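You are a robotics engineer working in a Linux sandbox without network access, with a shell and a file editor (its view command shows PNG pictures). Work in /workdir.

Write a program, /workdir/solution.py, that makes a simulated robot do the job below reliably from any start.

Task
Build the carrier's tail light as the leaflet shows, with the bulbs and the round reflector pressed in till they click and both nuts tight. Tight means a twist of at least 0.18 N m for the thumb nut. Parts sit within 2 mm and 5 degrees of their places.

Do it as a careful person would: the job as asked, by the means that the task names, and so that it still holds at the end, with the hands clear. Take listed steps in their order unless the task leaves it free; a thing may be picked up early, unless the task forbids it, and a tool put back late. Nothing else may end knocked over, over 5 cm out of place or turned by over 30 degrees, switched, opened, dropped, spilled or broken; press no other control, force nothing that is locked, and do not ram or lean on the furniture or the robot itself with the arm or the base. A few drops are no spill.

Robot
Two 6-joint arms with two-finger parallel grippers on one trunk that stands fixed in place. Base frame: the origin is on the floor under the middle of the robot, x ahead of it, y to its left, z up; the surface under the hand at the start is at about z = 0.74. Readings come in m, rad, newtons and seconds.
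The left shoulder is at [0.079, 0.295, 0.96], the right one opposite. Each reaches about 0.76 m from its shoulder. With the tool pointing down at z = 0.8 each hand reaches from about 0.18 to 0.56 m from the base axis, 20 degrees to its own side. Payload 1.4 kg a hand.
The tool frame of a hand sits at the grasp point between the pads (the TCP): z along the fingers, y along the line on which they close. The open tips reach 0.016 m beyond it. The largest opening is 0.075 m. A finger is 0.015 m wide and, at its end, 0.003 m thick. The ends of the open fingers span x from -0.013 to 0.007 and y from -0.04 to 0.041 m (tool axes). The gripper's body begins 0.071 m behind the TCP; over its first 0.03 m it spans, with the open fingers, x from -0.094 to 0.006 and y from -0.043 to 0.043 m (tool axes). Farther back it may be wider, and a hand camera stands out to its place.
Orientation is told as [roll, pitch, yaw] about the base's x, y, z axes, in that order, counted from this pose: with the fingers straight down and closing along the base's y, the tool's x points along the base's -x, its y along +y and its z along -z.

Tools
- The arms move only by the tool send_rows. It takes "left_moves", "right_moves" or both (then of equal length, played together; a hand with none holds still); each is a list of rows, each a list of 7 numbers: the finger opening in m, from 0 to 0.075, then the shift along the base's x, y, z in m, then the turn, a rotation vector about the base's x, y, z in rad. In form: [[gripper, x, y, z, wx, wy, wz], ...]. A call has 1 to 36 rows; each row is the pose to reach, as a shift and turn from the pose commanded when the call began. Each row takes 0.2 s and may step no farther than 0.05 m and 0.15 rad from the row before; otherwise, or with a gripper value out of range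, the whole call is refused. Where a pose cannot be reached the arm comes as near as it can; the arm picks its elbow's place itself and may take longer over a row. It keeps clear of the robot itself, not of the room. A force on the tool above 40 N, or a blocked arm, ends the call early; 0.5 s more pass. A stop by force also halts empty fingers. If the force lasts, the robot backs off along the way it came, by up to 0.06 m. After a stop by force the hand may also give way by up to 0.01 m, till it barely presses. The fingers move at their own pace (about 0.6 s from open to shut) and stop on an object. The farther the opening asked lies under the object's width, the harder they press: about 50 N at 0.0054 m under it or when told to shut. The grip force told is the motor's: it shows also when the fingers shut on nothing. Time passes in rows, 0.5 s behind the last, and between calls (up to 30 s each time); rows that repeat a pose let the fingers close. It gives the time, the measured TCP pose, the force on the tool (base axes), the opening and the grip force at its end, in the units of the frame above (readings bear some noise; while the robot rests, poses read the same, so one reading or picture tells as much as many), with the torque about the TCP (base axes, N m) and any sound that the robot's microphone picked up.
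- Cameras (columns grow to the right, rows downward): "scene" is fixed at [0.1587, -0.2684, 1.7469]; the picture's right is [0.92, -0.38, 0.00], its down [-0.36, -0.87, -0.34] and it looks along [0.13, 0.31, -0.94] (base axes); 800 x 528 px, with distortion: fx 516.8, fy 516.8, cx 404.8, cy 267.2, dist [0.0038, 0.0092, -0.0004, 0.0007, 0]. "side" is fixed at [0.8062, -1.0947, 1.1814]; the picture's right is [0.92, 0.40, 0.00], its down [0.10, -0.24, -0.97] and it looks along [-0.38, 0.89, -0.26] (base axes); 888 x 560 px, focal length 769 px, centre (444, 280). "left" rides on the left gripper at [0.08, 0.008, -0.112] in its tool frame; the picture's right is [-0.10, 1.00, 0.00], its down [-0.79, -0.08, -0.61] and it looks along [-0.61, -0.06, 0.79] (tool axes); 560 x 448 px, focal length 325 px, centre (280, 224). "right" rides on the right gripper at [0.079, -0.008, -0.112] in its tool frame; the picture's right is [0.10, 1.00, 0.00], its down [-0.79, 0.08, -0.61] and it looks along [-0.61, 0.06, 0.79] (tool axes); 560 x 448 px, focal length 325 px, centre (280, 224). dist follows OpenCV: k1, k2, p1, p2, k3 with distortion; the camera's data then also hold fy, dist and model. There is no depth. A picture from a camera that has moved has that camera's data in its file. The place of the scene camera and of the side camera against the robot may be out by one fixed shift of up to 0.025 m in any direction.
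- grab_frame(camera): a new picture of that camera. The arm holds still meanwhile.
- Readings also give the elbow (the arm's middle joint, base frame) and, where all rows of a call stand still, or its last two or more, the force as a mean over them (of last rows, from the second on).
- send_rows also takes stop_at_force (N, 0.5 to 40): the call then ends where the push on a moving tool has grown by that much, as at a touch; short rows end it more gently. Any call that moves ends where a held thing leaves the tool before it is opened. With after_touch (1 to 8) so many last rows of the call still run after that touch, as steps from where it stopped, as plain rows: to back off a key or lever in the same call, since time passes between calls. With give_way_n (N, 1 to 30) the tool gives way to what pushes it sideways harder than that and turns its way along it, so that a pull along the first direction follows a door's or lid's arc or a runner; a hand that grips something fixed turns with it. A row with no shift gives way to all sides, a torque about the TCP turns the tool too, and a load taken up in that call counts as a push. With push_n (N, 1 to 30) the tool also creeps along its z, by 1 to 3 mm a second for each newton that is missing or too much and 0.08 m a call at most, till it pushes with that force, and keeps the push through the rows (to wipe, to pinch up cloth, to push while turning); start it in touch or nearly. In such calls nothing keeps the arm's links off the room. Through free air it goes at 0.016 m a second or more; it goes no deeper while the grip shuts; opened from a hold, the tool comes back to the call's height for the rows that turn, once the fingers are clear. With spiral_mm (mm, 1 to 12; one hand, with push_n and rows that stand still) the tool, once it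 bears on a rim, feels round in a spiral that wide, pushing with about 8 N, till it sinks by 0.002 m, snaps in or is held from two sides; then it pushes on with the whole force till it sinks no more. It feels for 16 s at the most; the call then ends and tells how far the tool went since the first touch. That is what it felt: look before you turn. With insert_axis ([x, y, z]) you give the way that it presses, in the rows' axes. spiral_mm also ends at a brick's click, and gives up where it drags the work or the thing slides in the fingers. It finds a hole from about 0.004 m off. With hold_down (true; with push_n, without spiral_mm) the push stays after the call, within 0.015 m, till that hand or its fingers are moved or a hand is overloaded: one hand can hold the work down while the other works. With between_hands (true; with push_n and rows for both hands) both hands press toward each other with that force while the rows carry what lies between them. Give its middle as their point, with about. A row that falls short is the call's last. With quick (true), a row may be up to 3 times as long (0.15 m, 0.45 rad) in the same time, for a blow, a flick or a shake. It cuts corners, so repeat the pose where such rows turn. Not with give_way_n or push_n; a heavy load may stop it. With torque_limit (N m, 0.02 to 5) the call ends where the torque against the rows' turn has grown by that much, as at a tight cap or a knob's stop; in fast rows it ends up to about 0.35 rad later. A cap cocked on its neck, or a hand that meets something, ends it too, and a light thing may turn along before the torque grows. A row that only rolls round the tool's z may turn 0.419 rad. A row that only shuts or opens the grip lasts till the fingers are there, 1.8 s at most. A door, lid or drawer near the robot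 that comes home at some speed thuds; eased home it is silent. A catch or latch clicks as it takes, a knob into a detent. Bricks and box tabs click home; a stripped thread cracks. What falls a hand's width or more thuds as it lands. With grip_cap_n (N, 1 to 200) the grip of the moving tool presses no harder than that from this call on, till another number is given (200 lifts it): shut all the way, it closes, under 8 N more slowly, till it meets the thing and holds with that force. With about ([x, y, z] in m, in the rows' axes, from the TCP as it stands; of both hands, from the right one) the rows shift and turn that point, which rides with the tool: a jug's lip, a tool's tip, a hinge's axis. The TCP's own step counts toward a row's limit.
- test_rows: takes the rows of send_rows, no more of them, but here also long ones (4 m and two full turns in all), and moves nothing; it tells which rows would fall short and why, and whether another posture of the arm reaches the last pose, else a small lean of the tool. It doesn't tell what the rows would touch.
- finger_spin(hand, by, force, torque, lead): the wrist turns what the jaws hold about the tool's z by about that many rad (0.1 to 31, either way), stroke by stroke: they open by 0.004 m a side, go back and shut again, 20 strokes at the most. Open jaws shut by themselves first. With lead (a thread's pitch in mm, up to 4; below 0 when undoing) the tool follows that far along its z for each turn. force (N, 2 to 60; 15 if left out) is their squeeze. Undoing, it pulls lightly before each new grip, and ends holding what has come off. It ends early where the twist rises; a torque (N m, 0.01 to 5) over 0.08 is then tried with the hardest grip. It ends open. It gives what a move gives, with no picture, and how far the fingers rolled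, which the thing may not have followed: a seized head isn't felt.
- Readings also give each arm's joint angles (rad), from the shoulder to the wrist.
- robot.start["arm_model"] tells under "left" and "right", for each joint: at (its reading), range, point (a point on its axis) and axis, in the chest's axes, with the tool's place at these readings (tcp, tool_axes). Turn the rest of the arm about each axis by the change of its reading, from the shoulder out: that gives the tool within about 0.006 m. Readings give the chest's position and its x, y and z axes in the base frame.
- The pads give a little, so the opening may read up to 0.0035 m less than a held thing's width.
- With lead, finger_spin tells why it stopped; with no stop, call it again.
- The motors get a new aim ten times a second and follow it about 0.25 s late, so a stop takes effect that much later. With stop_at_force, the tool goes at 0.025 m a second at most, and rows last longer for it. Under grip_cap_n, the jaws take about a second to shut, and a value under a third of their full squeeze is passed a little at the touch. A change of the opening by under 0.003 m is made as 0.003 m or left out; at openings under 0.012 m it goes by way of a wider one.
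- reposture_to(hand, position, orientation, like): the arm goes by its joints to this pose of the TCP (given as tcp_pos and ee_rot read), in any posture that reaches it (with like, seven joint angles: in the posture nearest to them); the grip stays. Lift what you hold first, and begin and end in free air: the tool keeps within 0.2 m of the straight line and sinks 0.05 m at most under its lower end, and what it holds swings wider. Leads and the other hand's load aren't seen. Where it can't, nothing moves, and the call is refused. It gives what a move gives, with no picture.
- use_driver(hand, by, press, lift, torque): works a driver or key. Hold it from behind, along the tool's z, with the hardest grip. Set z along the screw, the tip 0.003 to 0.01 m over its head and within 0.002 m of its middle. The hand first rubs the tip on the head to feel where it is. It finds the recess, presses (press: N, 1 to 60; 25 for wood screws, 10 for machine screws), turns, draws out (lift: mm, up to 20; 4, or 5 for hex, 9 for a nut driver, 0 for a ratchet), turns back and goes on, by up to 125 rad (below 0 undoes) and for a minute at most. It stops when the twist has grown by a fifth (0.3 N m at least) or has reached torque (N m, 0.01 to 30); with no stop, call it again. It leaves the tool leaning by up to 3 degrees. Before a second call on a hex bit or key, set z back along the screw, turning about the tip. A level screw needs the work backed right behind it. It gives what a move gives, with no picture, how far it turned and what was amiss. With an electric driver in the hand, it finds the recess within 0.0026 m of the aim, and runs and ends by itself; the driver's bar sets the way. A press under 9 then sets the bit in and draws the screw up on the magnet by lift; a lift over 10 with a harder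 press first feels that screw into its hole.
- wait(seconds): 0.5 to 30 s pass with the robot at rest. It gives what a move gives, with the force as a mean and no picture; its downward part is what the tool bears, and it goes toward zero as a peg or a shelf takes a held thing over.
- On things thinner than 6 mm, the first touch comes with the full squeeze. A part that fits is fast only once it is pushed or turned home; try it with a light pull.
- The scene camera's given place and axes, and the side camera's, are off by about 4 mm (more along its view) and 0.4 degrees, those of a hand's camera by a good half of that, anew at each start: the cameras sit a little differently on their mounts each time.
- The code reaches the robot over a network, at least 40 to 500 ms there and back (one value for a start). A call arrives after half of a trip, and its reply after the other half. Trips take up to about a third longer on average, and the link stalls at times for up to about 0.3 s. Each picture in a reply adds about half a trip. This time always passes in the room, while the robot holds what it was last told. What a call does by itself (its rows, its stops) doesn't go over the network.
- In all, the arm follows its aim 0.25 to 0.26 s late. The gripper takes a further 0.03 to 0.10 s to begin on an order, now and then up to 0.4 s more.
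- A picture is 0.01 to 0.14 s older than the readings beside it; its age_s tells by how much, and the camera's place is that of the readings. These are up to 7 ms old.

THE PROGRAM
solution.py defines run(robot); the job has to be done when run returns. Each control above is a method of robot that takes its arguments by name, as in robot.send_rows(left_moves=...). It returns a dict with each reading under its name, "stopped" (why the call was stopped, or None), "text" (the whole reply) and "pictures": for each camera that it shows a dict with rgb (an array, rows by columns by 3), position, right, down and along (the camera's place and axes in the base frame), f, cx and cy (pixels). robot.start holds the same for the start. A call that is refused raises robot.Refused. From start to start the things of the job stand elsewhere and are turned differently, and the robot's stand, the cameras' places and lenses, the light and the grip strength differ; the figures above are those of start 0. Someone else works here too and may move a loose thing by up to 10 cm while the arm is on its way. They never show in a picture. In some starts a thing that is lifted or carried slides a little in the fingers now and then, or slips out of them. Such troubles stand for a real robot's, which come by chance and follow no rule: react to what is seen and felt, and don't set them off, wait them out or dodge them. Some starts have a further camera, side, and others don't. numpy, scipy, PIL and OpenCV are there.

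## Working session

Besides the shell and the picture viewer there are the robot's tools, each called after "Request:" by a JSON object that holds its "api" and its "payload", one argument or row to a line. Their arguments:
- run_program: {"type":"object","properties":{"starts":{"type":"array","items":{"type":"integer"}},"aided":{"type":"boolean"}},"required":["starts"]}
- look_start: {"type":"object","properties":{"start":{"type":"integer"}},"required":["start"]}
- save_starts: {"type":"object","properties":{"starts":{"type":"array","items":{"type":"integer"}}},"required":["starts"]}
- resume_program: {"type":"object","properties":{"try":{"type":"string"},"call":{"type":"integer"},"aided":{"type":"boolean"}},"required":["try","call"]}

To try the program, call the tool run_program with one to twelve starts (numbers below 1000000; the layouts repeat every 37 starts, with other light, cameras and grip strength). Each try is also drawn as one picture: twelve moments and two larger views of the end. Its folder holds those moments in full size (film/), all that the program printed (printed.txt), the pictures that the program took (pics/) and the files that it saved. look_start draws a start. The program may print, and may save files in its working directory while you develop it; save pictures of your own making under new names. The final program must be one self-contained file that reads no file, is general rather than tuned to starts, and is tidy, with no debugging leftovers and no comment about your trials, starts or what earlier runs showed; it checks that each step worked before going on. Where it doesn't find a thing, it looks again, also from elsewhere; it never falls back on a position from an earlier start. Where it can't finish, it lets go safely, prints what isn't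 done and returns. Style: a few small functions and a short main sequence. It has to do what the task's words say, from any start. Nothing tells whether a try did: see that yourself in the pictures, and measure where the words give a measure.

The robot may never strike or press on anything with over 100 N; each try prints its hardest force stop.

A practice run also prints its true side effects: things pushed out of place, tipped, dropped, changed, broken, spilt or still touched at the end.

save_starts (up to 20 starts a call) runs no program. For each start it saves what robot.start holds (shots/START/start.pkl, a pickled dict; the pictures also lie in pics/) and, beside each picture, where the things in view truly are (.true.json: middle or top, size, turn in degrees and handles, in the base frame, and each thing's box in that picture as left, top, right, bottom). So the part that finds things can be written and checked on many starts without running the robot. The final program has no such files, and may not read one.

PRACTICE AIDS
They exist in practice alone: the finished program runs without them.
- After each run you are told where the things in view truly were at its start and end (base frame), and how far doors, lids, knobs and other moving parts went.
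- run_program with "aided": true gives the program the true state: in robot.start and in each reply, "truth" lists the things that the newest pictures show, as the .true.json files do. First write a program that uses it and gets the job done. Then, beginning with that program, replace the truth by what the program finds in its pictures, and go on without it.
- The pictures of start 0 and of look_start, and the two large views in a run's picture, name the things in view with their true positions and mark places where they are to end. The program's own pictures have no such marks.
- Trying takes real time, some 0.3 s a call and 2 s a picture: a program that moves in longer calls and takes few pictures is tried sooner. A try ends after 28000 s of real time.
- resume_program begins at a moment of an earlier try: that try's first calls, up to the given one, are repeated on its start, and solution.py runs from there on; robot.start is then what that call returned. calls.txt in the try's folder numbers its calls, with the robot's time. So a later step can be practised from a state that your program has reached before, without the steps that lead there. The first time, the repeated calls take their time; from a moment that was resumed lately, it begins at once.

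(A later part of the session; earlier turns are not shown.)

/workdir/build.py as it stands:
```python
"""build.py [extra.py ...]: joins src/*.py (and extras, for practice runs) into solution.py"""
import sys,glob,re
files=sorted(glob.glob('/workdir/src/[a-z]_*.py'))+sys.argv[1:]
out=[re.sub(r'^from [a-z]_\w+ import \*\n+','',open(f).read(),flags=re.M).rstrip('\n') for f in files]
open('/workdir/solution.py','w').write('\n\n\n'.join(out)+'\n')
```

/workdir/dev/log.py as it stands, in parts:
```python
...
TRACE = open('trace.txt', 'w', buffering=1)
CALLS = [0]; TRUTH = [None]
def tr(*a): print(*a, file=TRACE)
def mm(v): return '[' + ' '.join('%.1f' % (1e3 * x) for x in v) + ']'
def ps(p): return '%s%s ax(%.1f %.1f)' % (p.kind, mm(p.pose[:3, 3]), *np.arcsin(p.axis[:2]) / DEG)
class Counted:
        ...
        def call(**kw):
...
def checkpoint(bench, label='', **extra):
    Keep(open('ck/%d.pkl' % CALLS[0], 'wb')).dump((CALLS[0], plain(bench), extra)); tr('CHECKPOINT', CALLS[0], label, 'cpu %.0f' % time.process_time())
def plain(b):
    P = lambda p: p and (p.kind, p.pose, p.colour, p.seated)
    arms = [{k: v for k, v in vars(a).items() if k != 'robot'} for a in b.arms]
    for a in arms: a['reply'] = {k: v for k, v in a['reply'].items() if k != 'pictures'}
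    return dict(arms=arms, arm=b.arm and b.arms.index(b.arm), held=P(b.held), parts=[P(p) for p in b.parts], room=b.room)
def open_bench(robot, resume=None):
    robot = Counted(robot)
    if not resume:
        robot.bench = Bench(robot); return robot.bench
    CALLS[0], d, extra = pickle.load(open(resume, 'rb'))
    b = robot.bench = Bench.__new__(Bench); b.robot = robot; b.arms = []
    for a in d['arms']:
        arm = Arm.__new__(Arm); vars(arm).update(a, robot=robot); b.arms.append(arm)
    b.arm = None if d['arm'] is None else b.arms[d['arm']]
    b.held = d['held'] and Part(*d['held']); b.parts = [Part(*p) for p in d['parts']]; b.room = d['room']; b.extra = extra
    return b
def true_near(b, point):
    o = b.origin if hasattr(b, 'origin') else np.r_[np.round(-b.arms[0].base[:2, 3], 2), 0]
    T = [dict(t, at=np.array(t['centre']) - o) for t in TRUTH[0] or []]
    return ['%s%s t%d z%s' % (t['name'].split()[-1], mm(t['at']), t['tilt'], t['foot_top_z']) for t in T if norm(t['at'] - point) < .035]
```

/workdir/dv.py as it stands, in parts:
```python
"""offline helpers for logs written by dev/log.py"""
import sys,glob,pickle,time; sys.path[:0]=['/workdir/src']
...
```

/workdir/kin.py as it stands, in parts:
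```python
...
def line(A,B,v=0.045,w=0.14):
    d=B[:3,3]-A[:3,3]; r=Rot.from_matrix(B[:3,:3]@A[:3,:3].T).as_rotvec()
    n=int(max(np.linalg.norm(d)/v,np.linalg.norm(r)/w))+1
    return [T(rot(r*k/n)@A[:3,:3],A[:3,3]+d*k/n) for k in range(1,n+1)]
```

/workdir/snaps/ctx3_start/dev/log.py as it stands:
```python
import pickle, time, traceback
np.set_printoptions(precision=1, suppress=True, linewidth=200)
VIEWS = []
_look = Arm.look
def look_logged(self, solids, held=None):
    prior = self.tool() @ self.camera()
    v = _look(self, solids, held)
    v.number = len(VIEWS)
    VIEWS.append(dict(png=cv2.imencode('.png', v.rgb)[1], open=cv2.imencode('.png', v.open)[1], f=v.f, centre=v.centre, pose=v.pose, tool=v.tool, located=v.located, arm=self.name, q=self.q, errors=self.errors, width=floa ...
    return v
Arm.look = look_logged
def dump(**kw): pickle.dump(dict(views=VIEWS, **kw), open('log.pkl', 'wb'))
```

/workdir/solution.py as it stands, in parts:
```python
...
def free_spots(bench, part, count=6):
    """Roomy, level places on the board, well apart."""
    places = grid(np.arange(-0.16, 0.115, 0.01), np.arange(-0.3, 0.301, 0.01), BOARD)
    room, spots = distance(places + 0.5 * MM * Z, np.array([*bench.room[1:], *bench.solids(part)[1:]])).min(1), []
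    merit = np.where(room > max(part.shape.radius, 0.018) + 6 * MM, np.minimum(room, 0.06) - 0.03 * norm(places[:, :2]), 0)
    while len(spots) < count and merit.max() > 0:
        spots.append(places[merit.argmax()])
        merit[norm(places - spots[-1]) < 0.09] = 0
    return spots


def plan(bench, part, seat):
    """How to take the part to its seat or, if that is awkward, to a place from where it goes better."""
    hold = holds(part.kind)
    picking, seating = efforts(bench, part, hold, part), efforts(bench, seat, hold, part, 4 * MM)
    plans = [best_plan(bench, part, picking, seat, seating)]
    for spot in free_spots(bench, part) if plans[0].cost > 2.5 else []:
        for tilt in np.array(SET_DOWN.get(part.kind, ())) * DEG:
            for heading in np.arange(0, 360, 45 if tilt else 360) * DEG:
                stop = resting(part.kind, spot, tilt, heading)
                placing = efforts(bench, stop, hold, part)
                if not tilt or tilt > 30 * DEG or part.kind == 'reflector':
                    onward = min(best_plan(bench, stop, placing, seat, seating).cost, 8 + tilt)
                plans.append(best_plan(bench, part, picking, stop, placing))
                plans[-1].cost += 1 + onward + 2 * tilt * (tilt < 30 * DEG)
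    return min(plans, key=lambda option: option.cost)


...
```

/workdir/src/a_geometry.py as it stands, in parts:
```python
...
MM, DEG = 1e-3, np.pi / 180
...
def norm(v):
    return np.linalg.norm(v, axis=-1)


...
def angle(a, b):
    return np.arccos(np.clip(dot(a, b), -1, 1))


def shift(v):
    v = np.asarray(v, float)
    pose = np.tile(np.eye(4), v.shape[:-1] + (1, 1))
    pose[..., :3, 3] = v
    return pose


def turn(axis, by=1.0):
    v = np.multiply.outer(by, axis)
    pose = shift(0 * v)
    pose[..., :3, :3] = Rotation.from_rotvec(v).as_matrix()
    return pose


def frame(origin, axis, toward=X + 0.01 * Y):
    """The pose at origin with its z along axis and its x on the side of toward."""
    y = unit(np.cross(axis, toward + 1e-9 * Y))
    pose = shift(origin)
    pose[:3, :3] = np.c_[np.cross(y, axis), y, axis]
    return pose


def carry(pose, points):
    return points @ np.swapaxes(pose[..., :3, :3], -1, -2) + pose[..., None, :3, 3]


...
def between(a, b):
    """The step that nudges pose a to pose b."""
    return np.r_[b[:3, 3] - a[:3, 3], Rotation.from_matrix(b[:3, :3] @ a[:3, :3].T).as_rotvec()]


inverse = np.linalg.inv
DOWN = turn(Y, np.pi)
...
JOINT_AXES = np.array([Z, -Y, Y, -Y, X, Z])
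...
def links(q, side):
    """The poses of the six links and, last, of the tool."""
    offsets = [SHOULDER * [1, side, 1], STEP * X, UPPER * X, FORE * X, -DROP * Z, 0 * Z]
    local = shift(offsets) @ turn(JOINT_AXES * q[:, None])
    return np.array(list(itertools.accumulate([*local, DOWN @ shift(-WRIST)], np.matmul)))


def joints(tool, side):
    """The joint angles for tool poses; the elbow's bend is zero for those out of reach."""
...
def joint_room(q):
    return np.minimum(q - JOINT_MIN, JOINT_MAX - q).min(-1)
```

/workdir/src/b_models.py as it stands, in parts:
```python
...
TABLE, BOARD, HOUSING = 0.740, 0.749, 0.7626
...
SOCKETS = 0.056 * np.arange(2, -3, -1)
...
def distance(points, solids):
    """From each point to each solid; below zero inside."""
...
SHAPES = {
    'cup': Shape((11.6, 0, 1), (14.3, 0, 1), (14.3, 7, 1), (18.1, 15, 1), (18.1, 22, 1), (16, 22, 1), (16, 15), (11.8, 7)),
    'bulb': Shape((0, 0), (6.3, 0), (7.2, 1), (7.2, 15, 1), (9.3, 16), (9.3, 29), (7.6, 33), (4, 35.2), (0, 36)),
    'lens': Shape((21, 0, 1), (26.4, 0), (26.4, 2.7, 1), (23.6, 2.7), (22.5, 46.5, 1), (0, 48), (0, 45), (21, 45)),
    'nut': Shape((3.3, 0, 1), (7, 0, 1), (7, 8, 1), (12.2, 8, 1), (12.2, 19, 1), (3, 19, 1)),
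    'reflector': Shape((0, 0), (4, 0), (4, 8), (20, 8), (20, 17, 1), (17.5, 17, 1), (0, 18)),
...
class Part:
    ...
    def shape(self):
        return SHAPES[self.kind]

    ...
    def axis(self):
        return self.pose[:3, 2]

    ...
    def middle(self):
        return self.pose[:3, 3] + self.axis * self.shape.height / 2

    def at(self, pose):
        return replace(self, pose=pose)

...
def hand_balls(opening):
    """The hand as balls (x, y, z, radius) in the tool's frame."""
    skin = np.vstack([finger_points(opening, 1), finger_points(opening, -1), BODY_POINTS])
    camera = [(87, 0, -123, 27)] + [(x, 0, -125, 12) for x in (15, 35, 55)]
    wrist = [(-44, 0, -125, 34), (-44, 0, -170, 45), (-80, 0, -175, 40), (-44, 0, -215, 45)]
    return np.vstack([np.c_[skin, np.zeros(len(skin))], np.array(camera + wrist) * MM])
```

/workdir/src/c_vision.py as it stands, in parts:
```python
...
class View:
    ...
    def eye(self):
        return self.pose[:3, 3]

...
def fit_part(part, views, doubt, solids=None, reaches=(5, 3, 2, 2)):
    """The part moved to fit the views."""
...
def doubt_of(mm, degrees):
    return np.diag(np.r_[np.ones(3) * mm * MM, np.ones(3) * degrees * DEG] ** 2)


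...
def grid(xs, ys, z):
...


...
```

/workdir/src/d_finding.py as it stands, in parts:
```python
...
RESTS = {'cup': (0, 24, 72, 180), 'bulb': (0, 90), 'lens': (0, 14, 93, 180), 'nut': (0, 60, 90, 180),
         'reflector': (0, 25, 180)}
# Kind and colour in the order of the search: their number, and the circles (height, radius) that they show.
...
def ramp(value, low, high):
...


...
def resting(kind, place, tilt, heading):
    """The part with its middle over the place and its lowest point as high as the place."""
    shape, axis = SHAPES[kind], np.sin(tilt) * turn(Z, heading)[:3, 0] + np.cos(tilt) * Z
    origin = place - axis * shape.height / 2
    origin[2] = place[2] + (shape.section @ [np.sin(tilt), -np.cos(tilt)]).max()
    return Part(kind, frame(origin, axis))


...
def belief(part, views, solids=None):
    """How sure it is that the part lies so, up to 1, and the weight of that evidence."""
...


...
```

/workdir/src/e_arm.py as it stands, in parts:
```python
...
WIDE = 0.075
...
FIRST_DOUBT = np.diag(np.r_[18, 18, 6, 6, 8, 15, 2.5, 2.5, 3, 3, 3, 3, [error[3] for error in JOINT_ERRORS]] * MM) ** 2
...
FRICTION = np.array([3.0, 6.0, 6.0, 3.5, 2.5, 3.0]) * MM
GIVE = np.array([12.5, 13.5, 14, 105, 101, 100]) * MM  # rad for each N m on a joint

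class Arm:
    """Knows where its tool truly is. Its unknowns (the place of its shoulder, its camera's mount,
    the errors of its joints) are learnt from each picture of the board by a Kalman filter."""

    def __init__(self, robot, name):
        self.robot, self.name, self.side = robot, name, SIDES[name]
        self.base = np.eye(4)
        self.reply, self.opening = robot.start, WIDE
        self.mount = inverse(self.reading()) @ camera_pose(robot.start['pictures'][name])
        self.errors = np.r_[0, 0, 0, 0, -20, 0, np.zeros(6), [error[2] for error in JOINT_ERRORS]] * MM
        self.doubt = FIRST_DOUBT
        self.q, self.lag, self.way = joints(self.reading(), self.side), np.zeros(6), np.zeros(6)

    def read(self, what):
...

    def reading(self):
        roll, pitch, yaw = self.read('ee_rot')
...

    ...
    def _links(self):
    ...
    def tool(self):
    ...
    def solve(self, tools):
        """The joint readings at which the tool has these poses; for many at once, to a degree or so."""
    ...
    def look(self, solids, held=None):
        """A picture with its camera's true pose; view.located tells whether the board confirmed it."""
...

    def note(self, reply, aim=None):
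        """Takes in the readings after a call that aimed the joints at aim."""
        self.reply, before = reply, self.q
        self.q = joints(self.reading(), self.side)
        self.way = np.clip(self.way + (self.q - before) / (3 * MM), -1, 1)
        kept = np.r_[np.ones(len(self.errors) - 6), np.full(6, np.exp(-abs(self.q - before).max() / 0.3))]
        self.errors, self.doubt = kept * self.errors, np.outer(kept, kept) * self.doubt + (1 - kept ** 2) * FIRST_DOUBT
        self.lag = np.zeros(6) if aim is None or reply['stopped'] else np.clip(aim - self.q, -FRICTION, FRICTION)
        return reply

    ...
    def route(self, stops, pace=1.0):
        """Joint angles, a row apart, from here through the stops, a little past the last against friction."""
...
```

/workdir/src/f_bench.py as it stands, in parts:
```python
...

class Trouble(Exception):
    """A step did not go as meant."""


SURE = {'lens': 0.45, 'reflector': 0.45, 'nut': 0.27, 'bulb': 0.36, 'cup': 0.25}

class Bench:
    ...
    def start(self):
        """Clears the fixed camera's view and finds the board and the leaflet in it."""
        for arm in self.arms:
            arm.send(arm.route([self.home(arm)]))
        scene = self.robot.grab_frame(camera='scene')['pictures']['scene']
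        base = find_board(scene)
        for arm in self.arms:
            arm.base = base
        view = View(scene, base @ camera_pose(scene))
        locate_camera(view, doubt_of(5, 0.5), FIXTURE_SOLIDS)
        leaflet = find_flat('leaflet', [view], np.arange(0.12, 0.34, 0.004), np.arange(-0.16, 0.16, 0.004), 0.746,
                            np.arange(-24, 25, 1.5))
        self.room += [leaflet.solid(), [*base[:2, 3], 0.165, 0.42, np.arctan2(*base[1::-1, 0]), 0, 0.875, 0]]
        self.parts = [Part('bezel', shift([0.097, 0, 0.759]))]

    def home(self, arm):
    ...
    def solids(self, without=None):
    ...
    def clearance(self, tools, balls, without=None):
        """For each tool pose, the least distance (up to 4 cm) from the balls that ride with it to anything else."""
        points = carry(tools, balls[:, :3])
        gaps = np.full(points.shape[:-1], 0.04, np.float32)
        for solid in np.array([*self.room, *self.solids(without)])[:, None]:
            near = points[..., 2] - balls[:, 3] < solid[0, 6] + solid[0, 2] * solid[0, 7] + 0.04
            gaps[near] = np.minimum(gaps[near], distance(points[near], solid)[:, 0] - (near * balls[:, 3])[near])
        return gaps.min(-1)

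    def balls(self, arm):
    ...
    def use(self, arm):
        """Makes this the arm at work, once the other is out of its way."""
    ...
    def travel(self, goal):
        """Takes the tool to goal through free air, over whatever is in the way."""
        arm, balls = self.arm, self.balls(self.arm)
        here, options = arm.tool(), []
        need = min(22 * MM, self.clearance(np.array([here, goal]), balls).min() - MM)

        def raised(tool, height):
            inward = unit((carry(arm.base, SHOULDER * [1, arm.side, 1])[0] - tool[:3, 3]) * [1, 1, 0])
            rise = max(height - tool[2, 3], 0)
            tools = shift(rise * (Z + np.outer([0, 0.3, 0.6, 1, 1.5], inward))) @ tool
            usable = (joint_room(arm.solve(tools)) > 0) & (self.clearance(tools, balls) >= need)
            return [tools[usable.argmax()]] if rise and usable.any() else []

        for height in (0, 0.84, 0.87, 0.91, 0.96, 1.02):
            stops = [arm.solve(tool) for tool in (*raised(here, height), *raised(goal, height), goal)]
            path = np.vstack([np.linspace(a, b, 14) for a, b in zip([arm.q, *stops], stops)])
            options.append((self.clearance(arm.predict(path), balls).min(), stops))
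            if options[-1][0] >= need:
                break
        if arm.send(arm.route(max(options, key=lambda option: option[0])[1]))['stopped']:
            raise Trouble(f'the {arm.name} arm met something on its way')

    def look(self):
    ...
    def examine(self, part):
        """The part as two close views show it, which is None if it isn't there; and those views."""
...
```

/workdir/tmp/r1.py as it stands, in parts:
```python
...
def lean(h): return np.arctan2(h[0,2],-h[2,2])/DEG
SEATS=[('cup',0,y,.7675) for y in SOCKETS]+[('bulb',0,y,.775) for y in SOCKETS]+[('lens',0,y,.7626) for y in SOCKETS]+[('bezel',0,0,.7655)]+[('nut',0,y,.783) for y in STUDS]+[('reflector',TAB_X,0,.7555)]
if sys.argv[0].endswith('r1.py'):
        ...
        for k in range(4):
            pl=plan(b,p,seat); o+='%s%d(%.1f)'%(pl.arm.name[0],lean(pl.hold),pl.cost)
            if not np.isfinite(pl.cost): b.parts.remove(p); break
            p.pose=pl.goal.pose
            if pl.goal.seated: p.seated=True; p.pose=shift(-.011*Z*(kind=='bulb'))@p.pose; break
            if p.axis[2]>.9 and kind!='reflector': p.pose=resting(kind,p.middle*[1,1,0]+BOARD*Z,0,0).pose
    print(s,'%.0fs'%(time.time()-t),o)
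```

```bash
cd /workdir
./py - <<'E'
s=open('src/e_arm.py').read()
a=s.index("    def note(self")
s=s[:a]+'''    def note(self, reply):
        """Takes in the readings after a call."""
        self.reply, before = reply, self.q
        self.q = joints(self.reading(), self.side)
        self.way = np.clip(self.way + (self.q - before) / (3 * MM), -1, 1)
        kept = np.r_[np.ones(len(self.errors) - 6), np.full(6, np.exp(-abs(self.q - before).max() / 0.3))]
        self.errors, self.doubt = kept * self.errors, np.outer(kept, kept) * self.doubt + (1 - kept ** 2) * FIRST_DOUBT
        return reply

    def send(self, path, **options):
        """Aims the joints at each row of path in turn. Gives all that the robot told."""
        aims, told = [self.aim], ''
        for q in path:
            step = between(*(links(end, self.side)[6] for end in (aims[-1], q)))
            aims += [*np.linspace(aims[-1], q, int(max(norm(step[:3]) / 0.047, norm(step[3:]) / 0.14)) + 2)[1:]]
        for first in range(0, len(aims) - 1, 36):
            now, *poses = (links(q, self.side)[6] for q in aims[first:first + 37])
            rows = [[self.opening, *map(float, between(now, pose))] for pose in poses]
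            reply = self.note(self.robot.send_rows(**{f'{self.name}_moves': rows}, **options))
            self.aim, told = aims[first + len(rows)], told + reply['text']
            if reply['stopped']:
                self.aim = self.q
                raise Trouble(reply['stopped'])
        return told

    def follow(self, stops, pace=1.0, **options):
        """Takes the joints through the stops, aiming a little ahead of them against friction."""
        stops = np.array([self.q, *stops])
        dense = np.vstack([np.linspace(a, b, 12, endpoint=False) for a, b in zip(stops, stops[1:])] + [stops[-1]])
        tools = [links(q, self.side)[6] for q in dense]
        steps = np.array([between(a, b) for a, b in zip(tools, tools[1:])])
        sizes = [norm(steps[:, :3]) / 0.04, norm(steps[:, 3:]) / 0.125, abs(np.diff(dense, axis=0)).max(1) / 0.14]
        rows = np.r_[0, np.cumsum(np.max(sizes, 0) / pace + 1e-9)]
        marks = np.linspace(0, rows[-1], int(rows[-1]) + 2)
        path = np.array([np.interp(marks, rows, joint) for joint in dense.T]).T
        return self.send(path[1:] + FRICTION * np.tanh(np.diff(path, axis=0) * len(path) / (3 * MM)), **options)

    def fly(self, stops):
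        """Follows the stops through free air and comes to rest, where the joints lie close to their aim."""
        self.follow(stops)
        for _ in range(4):
            before = self.q
            if abs(self.aim - before).max() > 0.025:
                self.note(self.robot.wait(seconds=0.5))
            if abs(self.q - before).max() < 0.004:
                break
        self.aim = self.q + np.clip(self.aim - self.q, -1.5 * FRICTION, 1.5 * FRICTION)

    def place(self, point):
        return carry(self.tool(), point)[0]

    def slide(self, step, pace=0.15):
        """Shifts the tool slowly in a straight line."""
        return self.follow([self.solve(shift(step * part) @ self.tool()) for part in (0.5, 1)], pace)

    def _levers(self, point):
        """How a point of the hand shifts as each joint turns."""
        poses = self._links()
        return np.cross(np.einsum('kij,kj->ki', poses[:6, :3, :3], JOINT_AXES), carry(poses[6], point) - poses[:6, :3, 3])

    def centre(self, point, target):
        """Brings a point of the hand right over the target, by the wrist alone, which has the least friction."""
        for _ in range(4):
            miss = (target - self.place(point))[:2]
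            if norm(miss) < 0.45 * MM:
                break
            step, aim = np.linalg.solve(self._levers(point)[3:5, :2].T, miss), self.aim.copy()
            ahead = self.q[3:5] + FRICTION[3:5] * np.sign(step)
            from_aim = np.where((aim[3:5] - ahead) * step > 0, aim[3:5], ahead)
            aim[3:5] = np.where(abs(step) > MM, from_aim + np.clip(step, -0.03, 0.03), aim[3:5])
            self.send([aim])

    def press(self, tool, point, force):
        """Lets a point of the hand push down with this force, without drifting from that pose."""
        aim = self.solve(tool) - GIVE * self._levers(point)[:, 2] * force
        return self.send([*np.linspace(self.aim, aim, int(abs(aim - self.aim).max() / 0.025) + 2)[1:], aim])

    def grip(self, opening, **options):
        self.opening = float(np.clip(opening, 0, WIDE))
        self.send([self.aim] * 2, **options)
        return float(self.read('grip_width'))
'''
s=s.replace("""        self.q, self.lag, self.way = joints(self.reading(), self.side), np.zeros(6), np.zeros(6)
""","""        self.q = self.aim = joints(self.reading(), self.side)
        self.way = np.zeros(6)
""")
s=s.replace('''class Arm:''','''class Trouble(Exception):
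    """A step did not go as meant."""


class Arm:''')
open('src/e_arm.py','w').write(s)
s=open('src/f_bench.py').read()
s=s.replace('''class Trouble(Exception):
    """A step did not go as meant."""


''','')
s=s.replace("arm.send(arm.route([self.home(arm)]))","arm.fly([self.home(arm)])")
s=s.replace("""        if arm.send(arm.route(max(options, key=lambda option: option[0])[1]))['stopped']:
            raise Trouble(f'the {arm.name} arm met something on its way')
""","""        arm.fly(max(options, key=lambda option: option[0])[1])
""")
s=s.replace("""        for solid in np.array([*self.room, *self.solids(without)])[:, None]:
            near = points[..., 2] - balls[:, 3] < solid[0, 6] + solid[0, 2] * solid[0, 7] + 0.04
            gaps[near] = np.minimum(gaps[near], distance(points[near], solid)[:, 0] - (near * balls[:, 3])[near])
        return gaps.min(-1)
""","""        x, y, z = np.moveaxis(points, -1, 0).astype(np.float32, order='C')
        radii = np.broadcast_to(balls[:, 3].astype(np.float32), x.shape)
        for solid in np.array([*self.room, *self.solids(without)], np.float32):
            reach, top = norm(solid[2:4]) + solid[5] + 0.025, solid[6] + solid[2] * solid[7] + 0.025
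            near = (z - radii < top) & (np.maximum(abs(x - solid[0]), abs(y - solid[1])) - radii < reach)
            gaps[near] = np.minimum(gaps[near], distance(points[near], solid[None])[:, 0] - radii[near])
        return gaps.min(-1)
""").replace("np.full(points.shape[:-1], 0.04, np.float32)","np.full(points.shape[:-1], 0.025, np.float32)").replace("(up to 4 cm)","(up to 25 mm)")
open('src/f_bench.py','w').write(s)
E
cat > src/g_planning.py <<'E'
from f_bench import *


# ------------------------------------------------------------------ choosing how to hold a part, and with which arm

# Where the fingers take each kind: the height along its axis and its width there.
WAISTS = {'cup': (18.5, 36.6), 'bulb': (27.5, 18.6), 'lens': (38, 45.4), 'nut': (14.5, 24.4), 'reflector': (13.5, 40),
          'bezel': (5, 58)}
# The tilts (degrees) at which a part falls back upright when let go, and those at which it stays lying.
SET_DOWN = {'cup': ((0, 7.5, 15), (72,)), 'bulb': ((0, 5, 10), (90,)), 'lens': ((0, 7.5, 15), (93,)),
            'nut': ((0, 7.5, 15), (90,)), 'reflector': ((0,), (25,)), 'bezel': ((0,), ())}
HOVER, GAP = 30 * MM, 2.5 * MM


@dataclass
class Holds:
    """The ways to hold one kind of part: its pose in the hand, the width between the fingers, the hand's
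    lean against its axis, and a cost for being less firm."""
    poses: np.ndarray
    widths: np.ndarray
    leans: np.ndarray
    costs: np.ndarray


@lru_cache
def holds(kind):
    waist, width = np.array(WAISTS[kind]) * MM
    grips = [(shift(-waist * Z), width, np.arange(-180, 180, 5) * DEG, 0)]
    if kind == 'bezel':
        grips = [(turn(Z, np.pi / 2) @ shift([0, along, -waist]), width, np.arange(-30, 31, 5) * DEG, 15 * abs(along))
                 for along in np.arange(-3, 4) * 0.028]
    if kind == 'bulb':
        length = SHAPES[kind].height
        grips += [(turn(X, np.pi / 2) @ shift(-length / 2 * Z), length, np.arange(-180, 180, 10) * DEG, 1)]
    rows = [(shift([-MM, 0, depth]) @ DOWN @ turn(Y, lean) @ grip, width, lean, cost + 60 * (depth - 7 * MM))
            for grip, width, leans, cost in grips for lean in leans for depth in np.array([12.5, 10, 7.5]) * MM]
    return Holds(*map(np.array, zip(*rows)))


def stances(poses, hold, spins):
    """The poses of the tool at so many spins round the part, with the part so in the hand."""
    return poses[..., None, :, :] @ turn(Z, np.arange(spins) * 2 * np.pi / spins) @ inverse(hold)[..., None, :, :]


def room_at(bench, tools, width, part):
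    """The room that the hand has at these poses, when it is just open."""
    balls = hand_balls(width + 2 * GAP)
    balls[:, 3] += 0.03 * norm(balls[:, :3] - 16 * MM * Z)
    return bench.clearance(tools, balls, part)


def efforts(bench, part, tools, widths):
    """How awkward each of the tool poses is for each arm; infinite where it can't be had."""
    costs, downward = np.full((2, *tools.shape[:-2]), np.inf), tools[..., 2, 2] < -0.45
    for side, arm in enumerate(bench.arms):
        q, above = arm.solve(tools[downward]), arm.solve(shift(HOVER * Z) @ tools[downward])
        slack, bend = np.minimum(joint_room(q), joint_room(above)), np.minimum(q[:, 2], above[:, 2])
        cost = 0.5 * ramp(slack, 0.15, 0.02) + 1.5 * ramp(bend, 0.9, 0.2) ** 2 + 0.05 * abs(q[:, 5]) + 0.2 * q[:, 4] ** 2
        costs[side, downward] = np.where((slack > 0.02) & (bend > 0.22), cost, np.inf)
    for width in set(widths):
        usable = np.isfinite(costs).any(0) & (widths == width)[:, None]
        room = room_at(bench, tools[usable], width, part)
        costs[:, usable] += np.where(room > 0, ramp(room, 8 * MM, 0) ** 2 + ramp(room, 1.5 * MM, 0), np.inf)
    return costs


def spins_of(part):
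    return 2 if part.kind == 'bezel' else 36


def free_spots(bench, part, count=5):
    """Roomy, level places on the board, well apart."""
    places = grid(np.arange(-0.16, 0.115, 0.01), np.arange(-0.3, 0.301, 0.01), BOARD)
    room, spots = distance(places + 0.5 * MM * Z, np.array([*bench.room[1:], *bench.solids(part)[1:]])).min(1), []
    merit = np.where(room > max(part.shape.radius, 0.018) + 6 * MM, np.minimum(room, 0.06) - 0.03 * norm(places[:, :2]), 0)
    while len(spots) < count and merit.max() > 0:
        spots.append(places[merit.argmax()])
        merit[norm(places - spots[-1]) < 0.09] = 0
    return spots


def stopovers(bench, part):
    """Where the part may be set down to be taken anew. For each place: the poses that lead to it lying
    there, the cost of putting it in each with each arm and hold, and that of taking it again."""
    ways, (righting, lying) = holds(part.kind), SET_DOWN[part.kind]
    for spot in free_spots(bench, part):
        poses = np.array([[resting(part.kind, spot, tilt * DEG, heading * DEG).pose for heading in range(0, 360, 20)]
                          for tilt in righting + lying])
        costs = efforts(bench, part, stances(poses[:, :, None], ways.poses, 2), ways.widths).min(-1)
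        upright = costs[:, :len(righting)] + np.array(righting)[:, None, None] / 12
        yield np.concatenate(poses[:len(righting)]), np.concatenate(upright.swapaxes(0, 1), 1), costs[:, 0].min(1)
        for k, heading in itertools.product(range(len(righting), len(poses)), range(poses.shape[1])):
            yield poses[k, [heading]], costs[:, k, [heading]], costs[:, k, heading]


@dataclass
class Plan:
    cost: float
    arm: Arm
    hold: np.ndarray
    width: float
    tool: np.ndarray
    goal: Part


def plan(bench, part, seat):
    """How to take the part to its seat or, if that is awkward, to a place from where it goes better."""
    ways = holds(part.kind)
    tools = stances(part.pose, ways.poses, spins_of(part))
    picking = efforts(bench, part, tools, ways.widths)
    onward = efforts(bench, part, stances(seat.pose, ways.poses, spins_of(part)), ways.widths).min(-1)
    onward += ways.leans ** 2 * {'nut': 100, 'bulb': 6}.get(part.kind, 3) + np.where(ways.widths == ways.widths[0], 0, np.inf)
    taking, goals = picking.min(-1) + ways.costs, np.full(onward.shape, seat)
    stops = list(stopovers(bench, part)) if (taking + onward).min() > 2.5 and part.kind != 'bezel' else []
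    for poses, putting, retaking in stops * 3:
        by_stop = putting.min(1) + 1.5 + (retaking + ways.costs + onward).min()
        for side, k in np.argwhere(by_stop < onward):
            onward[side, k], goals[side, k] = by_stop[side, k], part.at(poses[putting[side, :, k].argmin()])
    side, k = np.unravel_index((taking + onward).argmin(), onward.shape)
    return Plan((taking + onward)[side, k], bench.arms[side], ways.poses[k], ways.widths[k],
                tools[k, picking[side, k].argmin()], goals[side, k])
E
./py - <<'E'
s=open('src/d_finding.py').read()
s=s.replace("""    shape, axis = SHAPES[kind], np.sin(tilt) * turn(Z, heading)[:3, 0] + np.cos(tilt) * Z
    origin = place - axis * shape.height / 2
    origin[2] = place[2] + (shape.section @ [np.sin(tilt), -np.cos(tilt)]).max()
    return Part(kind, frame(origin, axis))
""","""    shape, pose = SHAPES[kind], turn(Z, heading) @ turn(Y, tilt)
    pose[:3, 3] = place - pose[:3, 2] * shape.height / 2
    pose[2, 3] = place[2] + (shape.section @ [np.sin(tilt), -np.cos(tilt)]).max()
    return Part(kind, pose)
""")
open('src/d_finding.py','w').write(s)
s=open('tmp/r1.py').read()
s=s.replace(".7675) for",".769) for").replace(".775) for",".769) for").replace("p.pose=shift(-.011*Z*(kind=='bulb'))@p.pose; ","").replace("('nut',0,y,.783)","('nut',0,y,.775)")
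s=s.replace("o+='%s%d(%.1f)'%(pl.arm.name[0],lean(pl.hold),pl.cost)","o+='%s%s(%.1f)'%(pl.arm.name[0],'E' if abs(pl.hold[1,2])>.5 else round(lean(pl.hold)),pl.cost)+('' if pl.goal.seated else '>%d'%round(angle(pl.goal.axis,Z)/DEG))")
s=s.replace("if p.axis[2]>.9 and kind!='reflector'","if p.axis[2]>.95")
open('tmp/r1.py','w').write(s)
E
(timeout 560 ./py tmp/r1.py 0 1 6 13 19 20 > tmp/o1.txt 2>&1 & timeout 560 ./py tmp/r1.py 26 27 29 33 34 36 > tmp/o2.txt 2>&1; wait); cat tmp/o1.txt tmp/o2.txt
```

```text
0 12s  cu0:l0(0.0) cu0:l0(0.0) cu22:l-25(0.6) cu0:l-5(0.1) bu0:r5(1.9) bu0:r0(1.1) bu88:r110(6.4)>90r-55(4.0)>5l0(1.0) bu89:r-65(6.3)>10l0(1.0) le0:l0(0.1) le0:l0(0.1) le0:l0(0.1) le13:r0(0.1) le12:l-5(0.7) be0:l-5(1.1) nu0:r0(1.9)>0l0(0.2) nu0:r0(0.2) re0:r0(0.3)
1 16s  cu0:l0(0.0) cu0:l0(0.0) cu0:l0(0.0) cu0:l-5(0.1) cu27:l0(0.2) bu0:r5(2.0) bu89:l180(inf) bu88:r100(6.3)>90r-55(4.0)>5l0(1.0) bu90:r55(5.1)>10r0(1.0) bu91:r-60(3.6)>5r0(1.0) le0:l0(0.1) le0:l0(0.1) le0:l0(0.1) le0:r0(0.1) le0:l-15(0.4) be0:l-5(1.1) nu0:r0(1.9)>0l0(0.2) nu0:r0(0.7) re0:l15(0.6)
6 14s  cu0:l0(0.1) cu0:l5(0.2) cu0:l15(0.6) cu0:l-30(0.9) cu0:l-45(2.5)>0r5(0.3) bu88:l50(3.6)>0l0(1.1) bu87:l55(4.5)>5l0(1.3) bu0:r-30(3.9)>0l5(2.3) bu90:r-65(7.4)>10r5(2.5) bu90:r105(9.4)>90r-60(4.2)>5r0(1.4) le0:l5(0.2) le0:l5(0.3) le0:l-25(0.7) le0:r15(0.6) le0:l-40(1.7) be0:l30(inf) nu0:r-40(2.2)>0l0(0.2) nu0:l180(inf) re24:r10(0.8)
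13 21s  cu0:l0(0.0) cu0:l-5(0.1) cu0:l10(0.4) cu73:l-35(1.3) cu0:l-45(2.1) bu88:l90(5.5)>90l-55(3.3)>0l0(1.0) bu86:r45(4.4)>5l0(1.1) bu87:l50(4.0)>5l0(1.1) bu89:r-105(6.2)>90r-55(3.7)>0l0(1.1) bu88:r-125(7.2)>90r-55(3.6)>0r0(1.1) le0:l0(0.1) le0:l0(0.1) le0:l-10(0.2) le0:r10(0.4) le0:l-20(0.6) be0:l20(2.2) nu61:r-90(4.4)>90r-50(2.4)>0l0(0.2) nu0:r0(0.4) re0:r5(0.3)
19 11s  cu0:l-10(0.2) cu0:l5(0.3) cu71:l-30(1.1) bu90:r-55(3.9)>0l0(1.1) bu90:r45(4.4)>0r0(1.6) bu90:r55(4.1)>5r0(1.1) bu0:r0(0.1) le0:l0(0.2) le0:l5(0.4) le0:r0(0.2) le0:r0(0.1) le0:r-25(0.8) be0:r20(2.4) nu0:r-15(2.1)>0l0(0.2) nu88:r-115(4.6)>90r-50(2.4)>0r0(0.2) re18:r-15(0.7)
20 21s  cu0:l0(0.0) cu0:l0(0.0) cu0:l0(0.0) cu0:l-5(0.1) cu0:l-30(1.0) bu87:r-120(6.7)>90l-50(3.7)>0l0(1.0) bu91:rE(7.4)>90r-50(3.7)>0l0(1.0) bu88:l55(4.4)>10l0(1.0) bu89:r-100(6.0)>90r-55(3.6)>0r0(1.1) le0:l0(0.1) le0:l0(0.1) le0:l0(0.1) le0:l0(0.1) le0:l-15(0.4) be0:l5(0.9) nu0:r-5(1.9)>0l0(0.2) nu0:r-45(2.7)>0r0(0.2) re0:r0(0.3)
26 10s  cu0:l0(0.1) cu0:l-30(1.0) cu0:l-30(1.0) cu21:l-20(0.6) bu0:r-15(2.6)>0l0(1.1) bu92:r45(5.4)>5l0(1.6) bu88:r50(7.6)>10l5(1.8) bu86:r-55(4.6)>0l5(2.5) le0:l0(0.1) le0:l0(0.2) le0:l5(0.3) le0:l-25(0.7) le12:l-30(1.2) be0:l30(inf) nu0:r-35(2.1)>0l0(0.2) nu0:r-30(2.3)>0r0(0.4) re17:r20(1.0)
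27 16s  cu0:l0(0.0) cu0:l0(0.0) cu0:l-5(0.1) cu20:l-25(0.7) cu20:l-20(0.6) bu0:r0(1.2) bu89:r55(4.9)>10l0(1.1) bu90:r-90(5.6)>90r-50(3.5)>0l0(1.0) bu90:r55(5.8)>10r0(1.0) bu103:r-65(4.1)>10r0(1.0) le0:l0(0.1) le0:l0(0.1) le0:r0(0.1) le15:r0(0.1) le0:r-25(0.7) be0:r-10(1.3) nu0:r0(1.9)>0l0(0.2) nu0:r0(0.8) re0:l0(0.3)
29 18s  cu0:l-5(0.1) cu0:l10(0.4) cu14:l5(0.3) cu0:l180(inf) bu79:r50(4.6)>10l0(1.1) bu88:r50(6.0)>10l0(1.1) bu89:r-65(5.9)>10l0(1.1) bu88:l60(4.2)>10r5(0.3) bu85:r-125(5.9)>90l-55(2.6)>0r5(0.3) le0:l-5(0.1) le0:l0(0.1) le0:l-15(0.3) le0:r0(0.1) le0:l-30(1.0) be0:l20(2.9) nu0:r-15(2.1)>0l0(0.2) nu0:r-35(2.1)>0r0(0.2) re24:r5(0.5)
33 13s  cu0:l-5(0.1) cu0:l0(0.1) cu0:l-20(0.4) cu0:l-30(1.2) cu21:l-35(1.3) bu0:r0(2.6)>0l0(1.1) bu89:l50(3.1)>0l0(1.1) bu0:r0(1.1) bu89:r-55(3.3)>0r0(1.0) bu84:r45(3.9)>0r0(1.0) le0:l-5(0.1) le0:l0(0.2) le0:r0(0.2) le0:r-20(0.6) le0:l-35(1.4) be0:r20(2.4) nu0:r-15(2.0)>0l0(0.2) nu179:l180(inf) re24:r-15(0.7)
34 19s  cu0:l-5(0.1) cu0:l0(0.1) cu0:l-25(0.8) cu25:l-25(0.8) cu75:l-35(1.4) bu89:r-55(4.3)>0l0(1.1) bu88:l180(inf) bu89:r90(6.7)>90r-55(3.4)>0r0(1.1) bu90:r80(6.1)>90r-55(3.4)>0r0(1.1) bu88:r-55(3.5)>0r0(1.0) le0:l-5(0.1) le0:l0(0.2) le0:r0(0.2) le0:r0(0.1) le0:r-35(1.3) be0:r20(2.3) nu0:r-40(2.3)>0l0(0.2) nu1:r-25(2.5)>0r0(0.2) re0:r0(0.6)
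36 25s  cu0:l0(0.0) cu0:l0(0.0) cu0:l-5(0.1) cu20:l-35(1.2) cu0:l10(0.4) bu88:rE(7.6)>90l-60(3.9)>5l0(1.0) bu89:r-120(6.5)>90l-55(3.5)>0l0(1.0) bu90:r-50(4.1)>0l0(1.1) bu89:r45(4.5)>5r0(1.1) bu89:rE(6.9)>90r-55(3.7)>0r0(1.1) le0:l0(0.1) le0:l0(0.1) le0:l-5(0.1) le0:r0(0.1) le0:r0(0.2) be0:l5(1.7) nu0:r0(2.0)>0l0(0.3) nu89:r-110(5.0)>90l-50(2.9)>0r0(0.2) re24:r15(0.7)
```

```bash
cd /workdir && cat > src/h_skills.py <<'E'
from g_planning import *


# ------------------------------------------------------------------ taking, setting down and seating a part

GRIPS = {'cup': 20, 'bulb': 200, 'lens': 20, 'nut': 20, 'reflector': 200, 'bezel': 200}
# How far above its seat a part is clear of all that it goes over or into, and where it meets the close fit.
ENTRIES = {'cup': (12, 11.4), 'bulb': (22, 11.4), 'lens': (29, 6.4), 'bezel': (46, 46), 'nut': (1, 0), 'reflector': (12, 8)}
TIP = 12 * MM * Z


def opening_at(bench, tool, width, part=None):
    return min(width + 2 * GAP + np.clip(room_at(bench, tool[None], width, part)[0], 0, 9 * MM), WIDE)


def in_hand(bench, mm, degrees):
    """Looks where the held part sits between the fingers, which leave it free to shift and turn in their plane."""
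    view = bench.look()
    axes = np.kron(np.eye(2), view.tool[:3, :3])
    doubt = axes @ doubt_of(np.array([mm, 0.5, mm]), np.array([0.6, degrees, 1])) @ axes.T
    seen = fit_part(bench.held.at(view.tool @ bench.held.pose), [view], doubt, bench.solids())
    bench.held = seen.at(inverse(view.tool) @ seen.pose)
    return view


def take(bench, part, way):
    arm = way.arm
    bench.use(arm)
    arm.opening = opening_at(bench, way.tool, way.width, part)
    bench.travel(shift(HOVER * Z) @ way.tool)
    view = bench.look()
    seen = fit_part(part, [view], doubt_of(np.array([1.5, 1.5, 0.3]), 0.7), bench.solids(part))
    target = carry(way.tool, TIP)[0] + seen.middle - part.middle
    arm.centre(TIP, target)
    arm.slide(target - arm.place(TIP))
    arm.centre(TIP, target)
    width = arm.grip(0, grip_cap_n=GRIPS[part.kind])
    if abs(width - way.width) > 4 * MM:
        raise Trouble(f'the fingers missed the {part.kind}')
    bench.parts.remove(part)
    bench.held = seen.at(inverse(arm.tool()) @ seen.pose)
    bench.held.pose[1, 3] -= bench.held.middle[1]
    in_hand(bench, 1, 2)
    arm.slide(HOVER * Z, 0.3)


def hover(bench, goal, height):
    """Carries the held part to that height over the goal, and sees how it sits in the hand."""
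    arm, held = bench.arm, bench.held
    tools = stances(goal.pose, held.pose, spins_of(goal))
    costs = efforts(bench, held, tools[None], np.array([arm.read('grip_width')]))[bench.arms.index(arm), 0]
    tool = shift(height * Z) @ tools[costs.argmin()]
    bench.travel(tool)
    in_hand(bench, 1, 2)


def lower(bench, target):
    """Brings the foot of the held part to the target."""
    arm, foot = bench.arm, bench.held.pose[:3, 3]
    arm.centre(foot, target)
    arm.slide(target - arm.place(foot))


def let_go(bench):
    arm = bench.arm
    part, bench.held = bench.held.at(arm.tool() @ bench.held.pose), None
    arm.grip(opening_at(bench, arm.tool(), float(arm.read('grip_width'))))
    bench.parts.append(part)
    arm.slide(HOVER * Z, 0.3)
    return part


def set_down(bench, goal):
    hover(bench, goal, 20 * MM)
    lower(bench, goal.pose[:3, 3] - 1.5 * MM * Z)
    return let_go(bench)


def insert(bench, seat):
    clear, mouth = np.array(ENTRIES[seat.kind]) * MM
    place = seat.pose[:3, 3]
    hover(bench, seat, clear + 12 * MM)
    lower(bench, place + (mouth + 3 * MM) * Z)
    in_hand(bench, 0.3, 0.5)
    lower(bench, place - 2 * MM * Z)


def press_home(bench, seat):
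    arm, foot = bench.arm, bench.held.pose[:3, 3]
    tool = shift(seat.pose[:3, 3] - arm.place(foot)) @ arm.tool()
    heard = any('heard' in arm.press(tool, foot, force) for force in (10, 15, 20, 25, 30, 34))
    arm.press(shift((arm.place(foot) - seat.pose[:3, 3]) * [0, 0, 0]) @ tool, foot, 6)
    return heard
E
cat > dev/x.py <<'E'
def foot(b): tr('   foot', ps(b.held.at(b.arm.tool() @ b.held.pose)))
def near(b, kind, x, y): return min((p for p in b.parts if p.kind == kind and not p.seated), key=lambda p: norm(p.middle[:2] - np.array([x, y]) * MM))
_in_hand = in_hand
def in_hand(b, *a):
    old = b.held; v = _in_hand(b, *a); w = b.held.at(v.tool @ b.held.pose)
    tr('   in hand', ps(b.held), 'moved', mm(b.held.middle - old.middle), 'belief %.2f' % belief(w, [v], b.solids())[0], 'world', ps(w), 'mid', mm(w.middle), true_near(b, w.middle, w.kind)); return v
_lower = lower
def lower(b, t):
    _lower(b, t); tr('   lowered to', mm(t), 'miss', mm(b.arm.place(b.held.pose[:3, 3]) - t))
_plan = plan
def plan(b, p, s):
    w = _plan(b, p, s); tr('PLAN', ps(p), p.colour, '->', ps(w.goal), w.arm.name, 'cost %.1f lean %.0f depth %.1f' % (w.cost, np.arctan2(w.hold[0, 2], -w.hold[2, 2]) / DEG, 1e3 * carry(w.hold, WAISTS[p.kind][0] * MM * Z)[0, 2]), 'tool z', w.tool[:3, 2].round(2).tolist()); return w
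def fetch(b, part, seat):
    while True:
        seen, _ = b.examine(part); tr('   examined', seen and ps(seen), true_near(b, part.middle, part.kind))
        if seen: part.pose = seen.pose
        way = plan(b, part, seat); take(b, part, way)
        if way.goal.seated: return
        part = set_down(b, way.goal)
def after(b, part):
    v = b.look(); q = fit_part(part, [v], doubt_of(1, 2), b.solids(part)); tr('   after', ps(q), 'belief %.2f' % belief(q, [v], b.solids(part))[0], true_near(b, part.middle, part.kind))
E
./py - <<'E'
s=open('dev/log.py').read()
s=s.replace("def true_near(b, point):","def true_near(b, point, kind=''):").replace("if norm(t['at'] - point) < .035]","if norm(t['at'] - point) < .035 and t['name'].endswith(kind)]")
s=s.replace("    o = b.origin if hasattr(b, 'origin') else np.r_[np.round(-b.arms[0].base[:2, 3], 2), 0]\n","    o = ORIGIN[0]\n")
s=s.replace("CALLS = [0]; TRUTH = [None]","CALLS = [0]; TRUTH = [None]; ORIGIN = [None]; LAGS = open('lags.txt', 'w', buffering=1)")
s=s.replace("plain(bench), extra))","plain(bench), dict(extra, origin=ORIGIN[0])))")
s=s.replace("    if not resume:\n","    if not resume:\n        ORIGIN[0] = next((np.array(t['centre']) * [1, 1, 0] - [.097, 0, 0] for t in robot.start.get('truth', []) if t['name'] == 'lens bezel'), np.zeros(3))\n")
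s=s.replace("b.extra = extra","b.extra = extra; ORIGIN[0] = extra.get('origin', np.array([.373, .02, 0]))")
s=s.replace("b.arms.append(arm)","b.arms.append(arm); arm.aim = a.get('aim', a['q'] + a.get('lag', 0))")
s+='''_send = Arm.send
def send_logged(self, path, **o):
    q0, a0 = self.q, self.aim; r = _send(self, path, **o)
    print(CALLS[0], self.side, len(path), sys._getframe(1).f_code.co_name, sys._getframe(2).f_code.co_name, *np.r_[q0, a0, self.aim, self.q].round(5), file=LAGS); return r
Arm.send = send_logged
'''
open('dev/log.py','w').write(s)
E
cat > dev/e2.py <<'E'
def run(robot):
    b = open_bench(robot, '/workdir/runs/009_start0/ck/52.pkl')
    for kind, z in (('cup', .769), ('bulb', .769)):
        for y in SOCKETS:
            seat = Part(kind, shift([0, y, z]), seated=True)
            fetch(b, near(b, kind, 0, y * 1e3), seat)
            insert(b, seat)
            if kind == 'bulb': tr('   SNAP', press_home(b, seat))
            p = let_go(b); p.pose, p.seated = seat.pose, True
            after(b, p); checkpoint(b, kind)
E
./py build.py dev/log.py dev/x.py dev/e2.py
```

```text
(no output)
```

Request:
{"api": "resume_program", "payload": {
  "try": "009_start0",
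  "call": 52,
  "aided": true
}}

```text
start 0: the program crashed; ended at 569 s after 354 calls; force stops 0; side effects: tail board is still touched; tail cup2 is still touched; picture: runs/015_start0/film.png
truly, at the start (base frame, m): reflector cup middle [0.463, 0.322, 0.76], turned -90.0 degrees; orange lens middle [0.221, 0.174, 0.773], turned 143.0 degrees; reflector cup middle [0.52, 0.297, 0.756], turned 88.0 degrees; red lens middle [0.223, 0.051, 0.773], turned 91.0 degrees; reflector cup middle [0.391, 0.322, 0.76], turned -90.0 degrees; red lens middle [0.254, -0.33, 0.769], turned -54.0 degrees; reflector cup middle [0.31, 0.257, 0.76], turned 57.0 degrees; white lens middle [0.206, -0.108, 0.773], turned 121.0 degrees; reflector cup middle [0.305, 0.37, 0.757], turned -161.0 degrees; red lens middle [0.211, 0.37, 0.769], turned 144.0 degrees; lens bezel middle [0.47, 0.02, 0.763], turned -90.0 degrees; push-fit bulb middle [0.4, -0.206, 0.767], turned -90.0 degrees; push-fit bulb middle [0.4, -0.248, 0.767], turned -90.0 degrees; push-fit bulb middle [0.541, -0.251, 0.749], turned 123.0 degrees; push-fit bulb middle [0.198, -0.198, 0.758], turned -6.0 degrees; push-fit bulb middle [0.372, -0.287, 0.758], turned 87.0 degrees
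truly, at the end (base frame, m): reflector cup middle [0.373, -0.036, 0.78], turned -140.0 degrees; orange lens middle [0.221, 0.174, 0.773], turned 143.0 degrees; reflector cup middle [0.373, 0.02, 0.78], turned 48.0 degrees; red lens middle [0.223, 0.051, 0.773], turned 91.0 degrees; reflector cup middle [0.285, 0.12, 0.767], turned 38.0 degrees; red lens middle [0.254, -0.33, 0.769], turned -54.0 degrees; reflector cup middle [0.374, 0.132, 0.78], turned 34.0 degrees; white lens middle [0.202, -0.111, 0.773], turned 121.0 degrees; reflector cup middle [0.373, -0.093, 0.78], turned 90.0 degrees; red lens middle [0.211, 0.37, 0.769], turned 144.0 degrees; lens bezel middle [0.47, 0.02, 0.763], turned -90.0 degrees; push-fit bulb middle [0.352, 0.105, 0.781], turned -86.0 degrees; push-fit bulb middle [0.373, 0.02, 0.787], turned -90.0 degrees; push-fit bulb middle [0.541, -0.251, 0.749], turned 123.0 degrees; push-fit bulb middle [0.373, 0.076, 0.787], turned -74.0 degrees; push-fit bulb middle [0.251, 0.109, 0.759], turned 178.0 degrees
Traceback (most recent call last):
  File "solution.py", line 1378, in run
    fetch(b, near(b, kind, 0, y * 1e3), seat)
    ~~~~~^^^^^^^^^^^^^^^^^^^^^^^^^^^^^^^^^^^^
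  File "solution.py", line 1366, in fetch
    way = plan(b, part, seat); take(b, part, way)
                               ~~~~^^^^^^^^^^^^^^
  File "solution.py", line 1229, in take
    raise Trouble(f'the fingers missed the {part.kind}')
<run_path>.Trouble: the fingers missed the bulb
```

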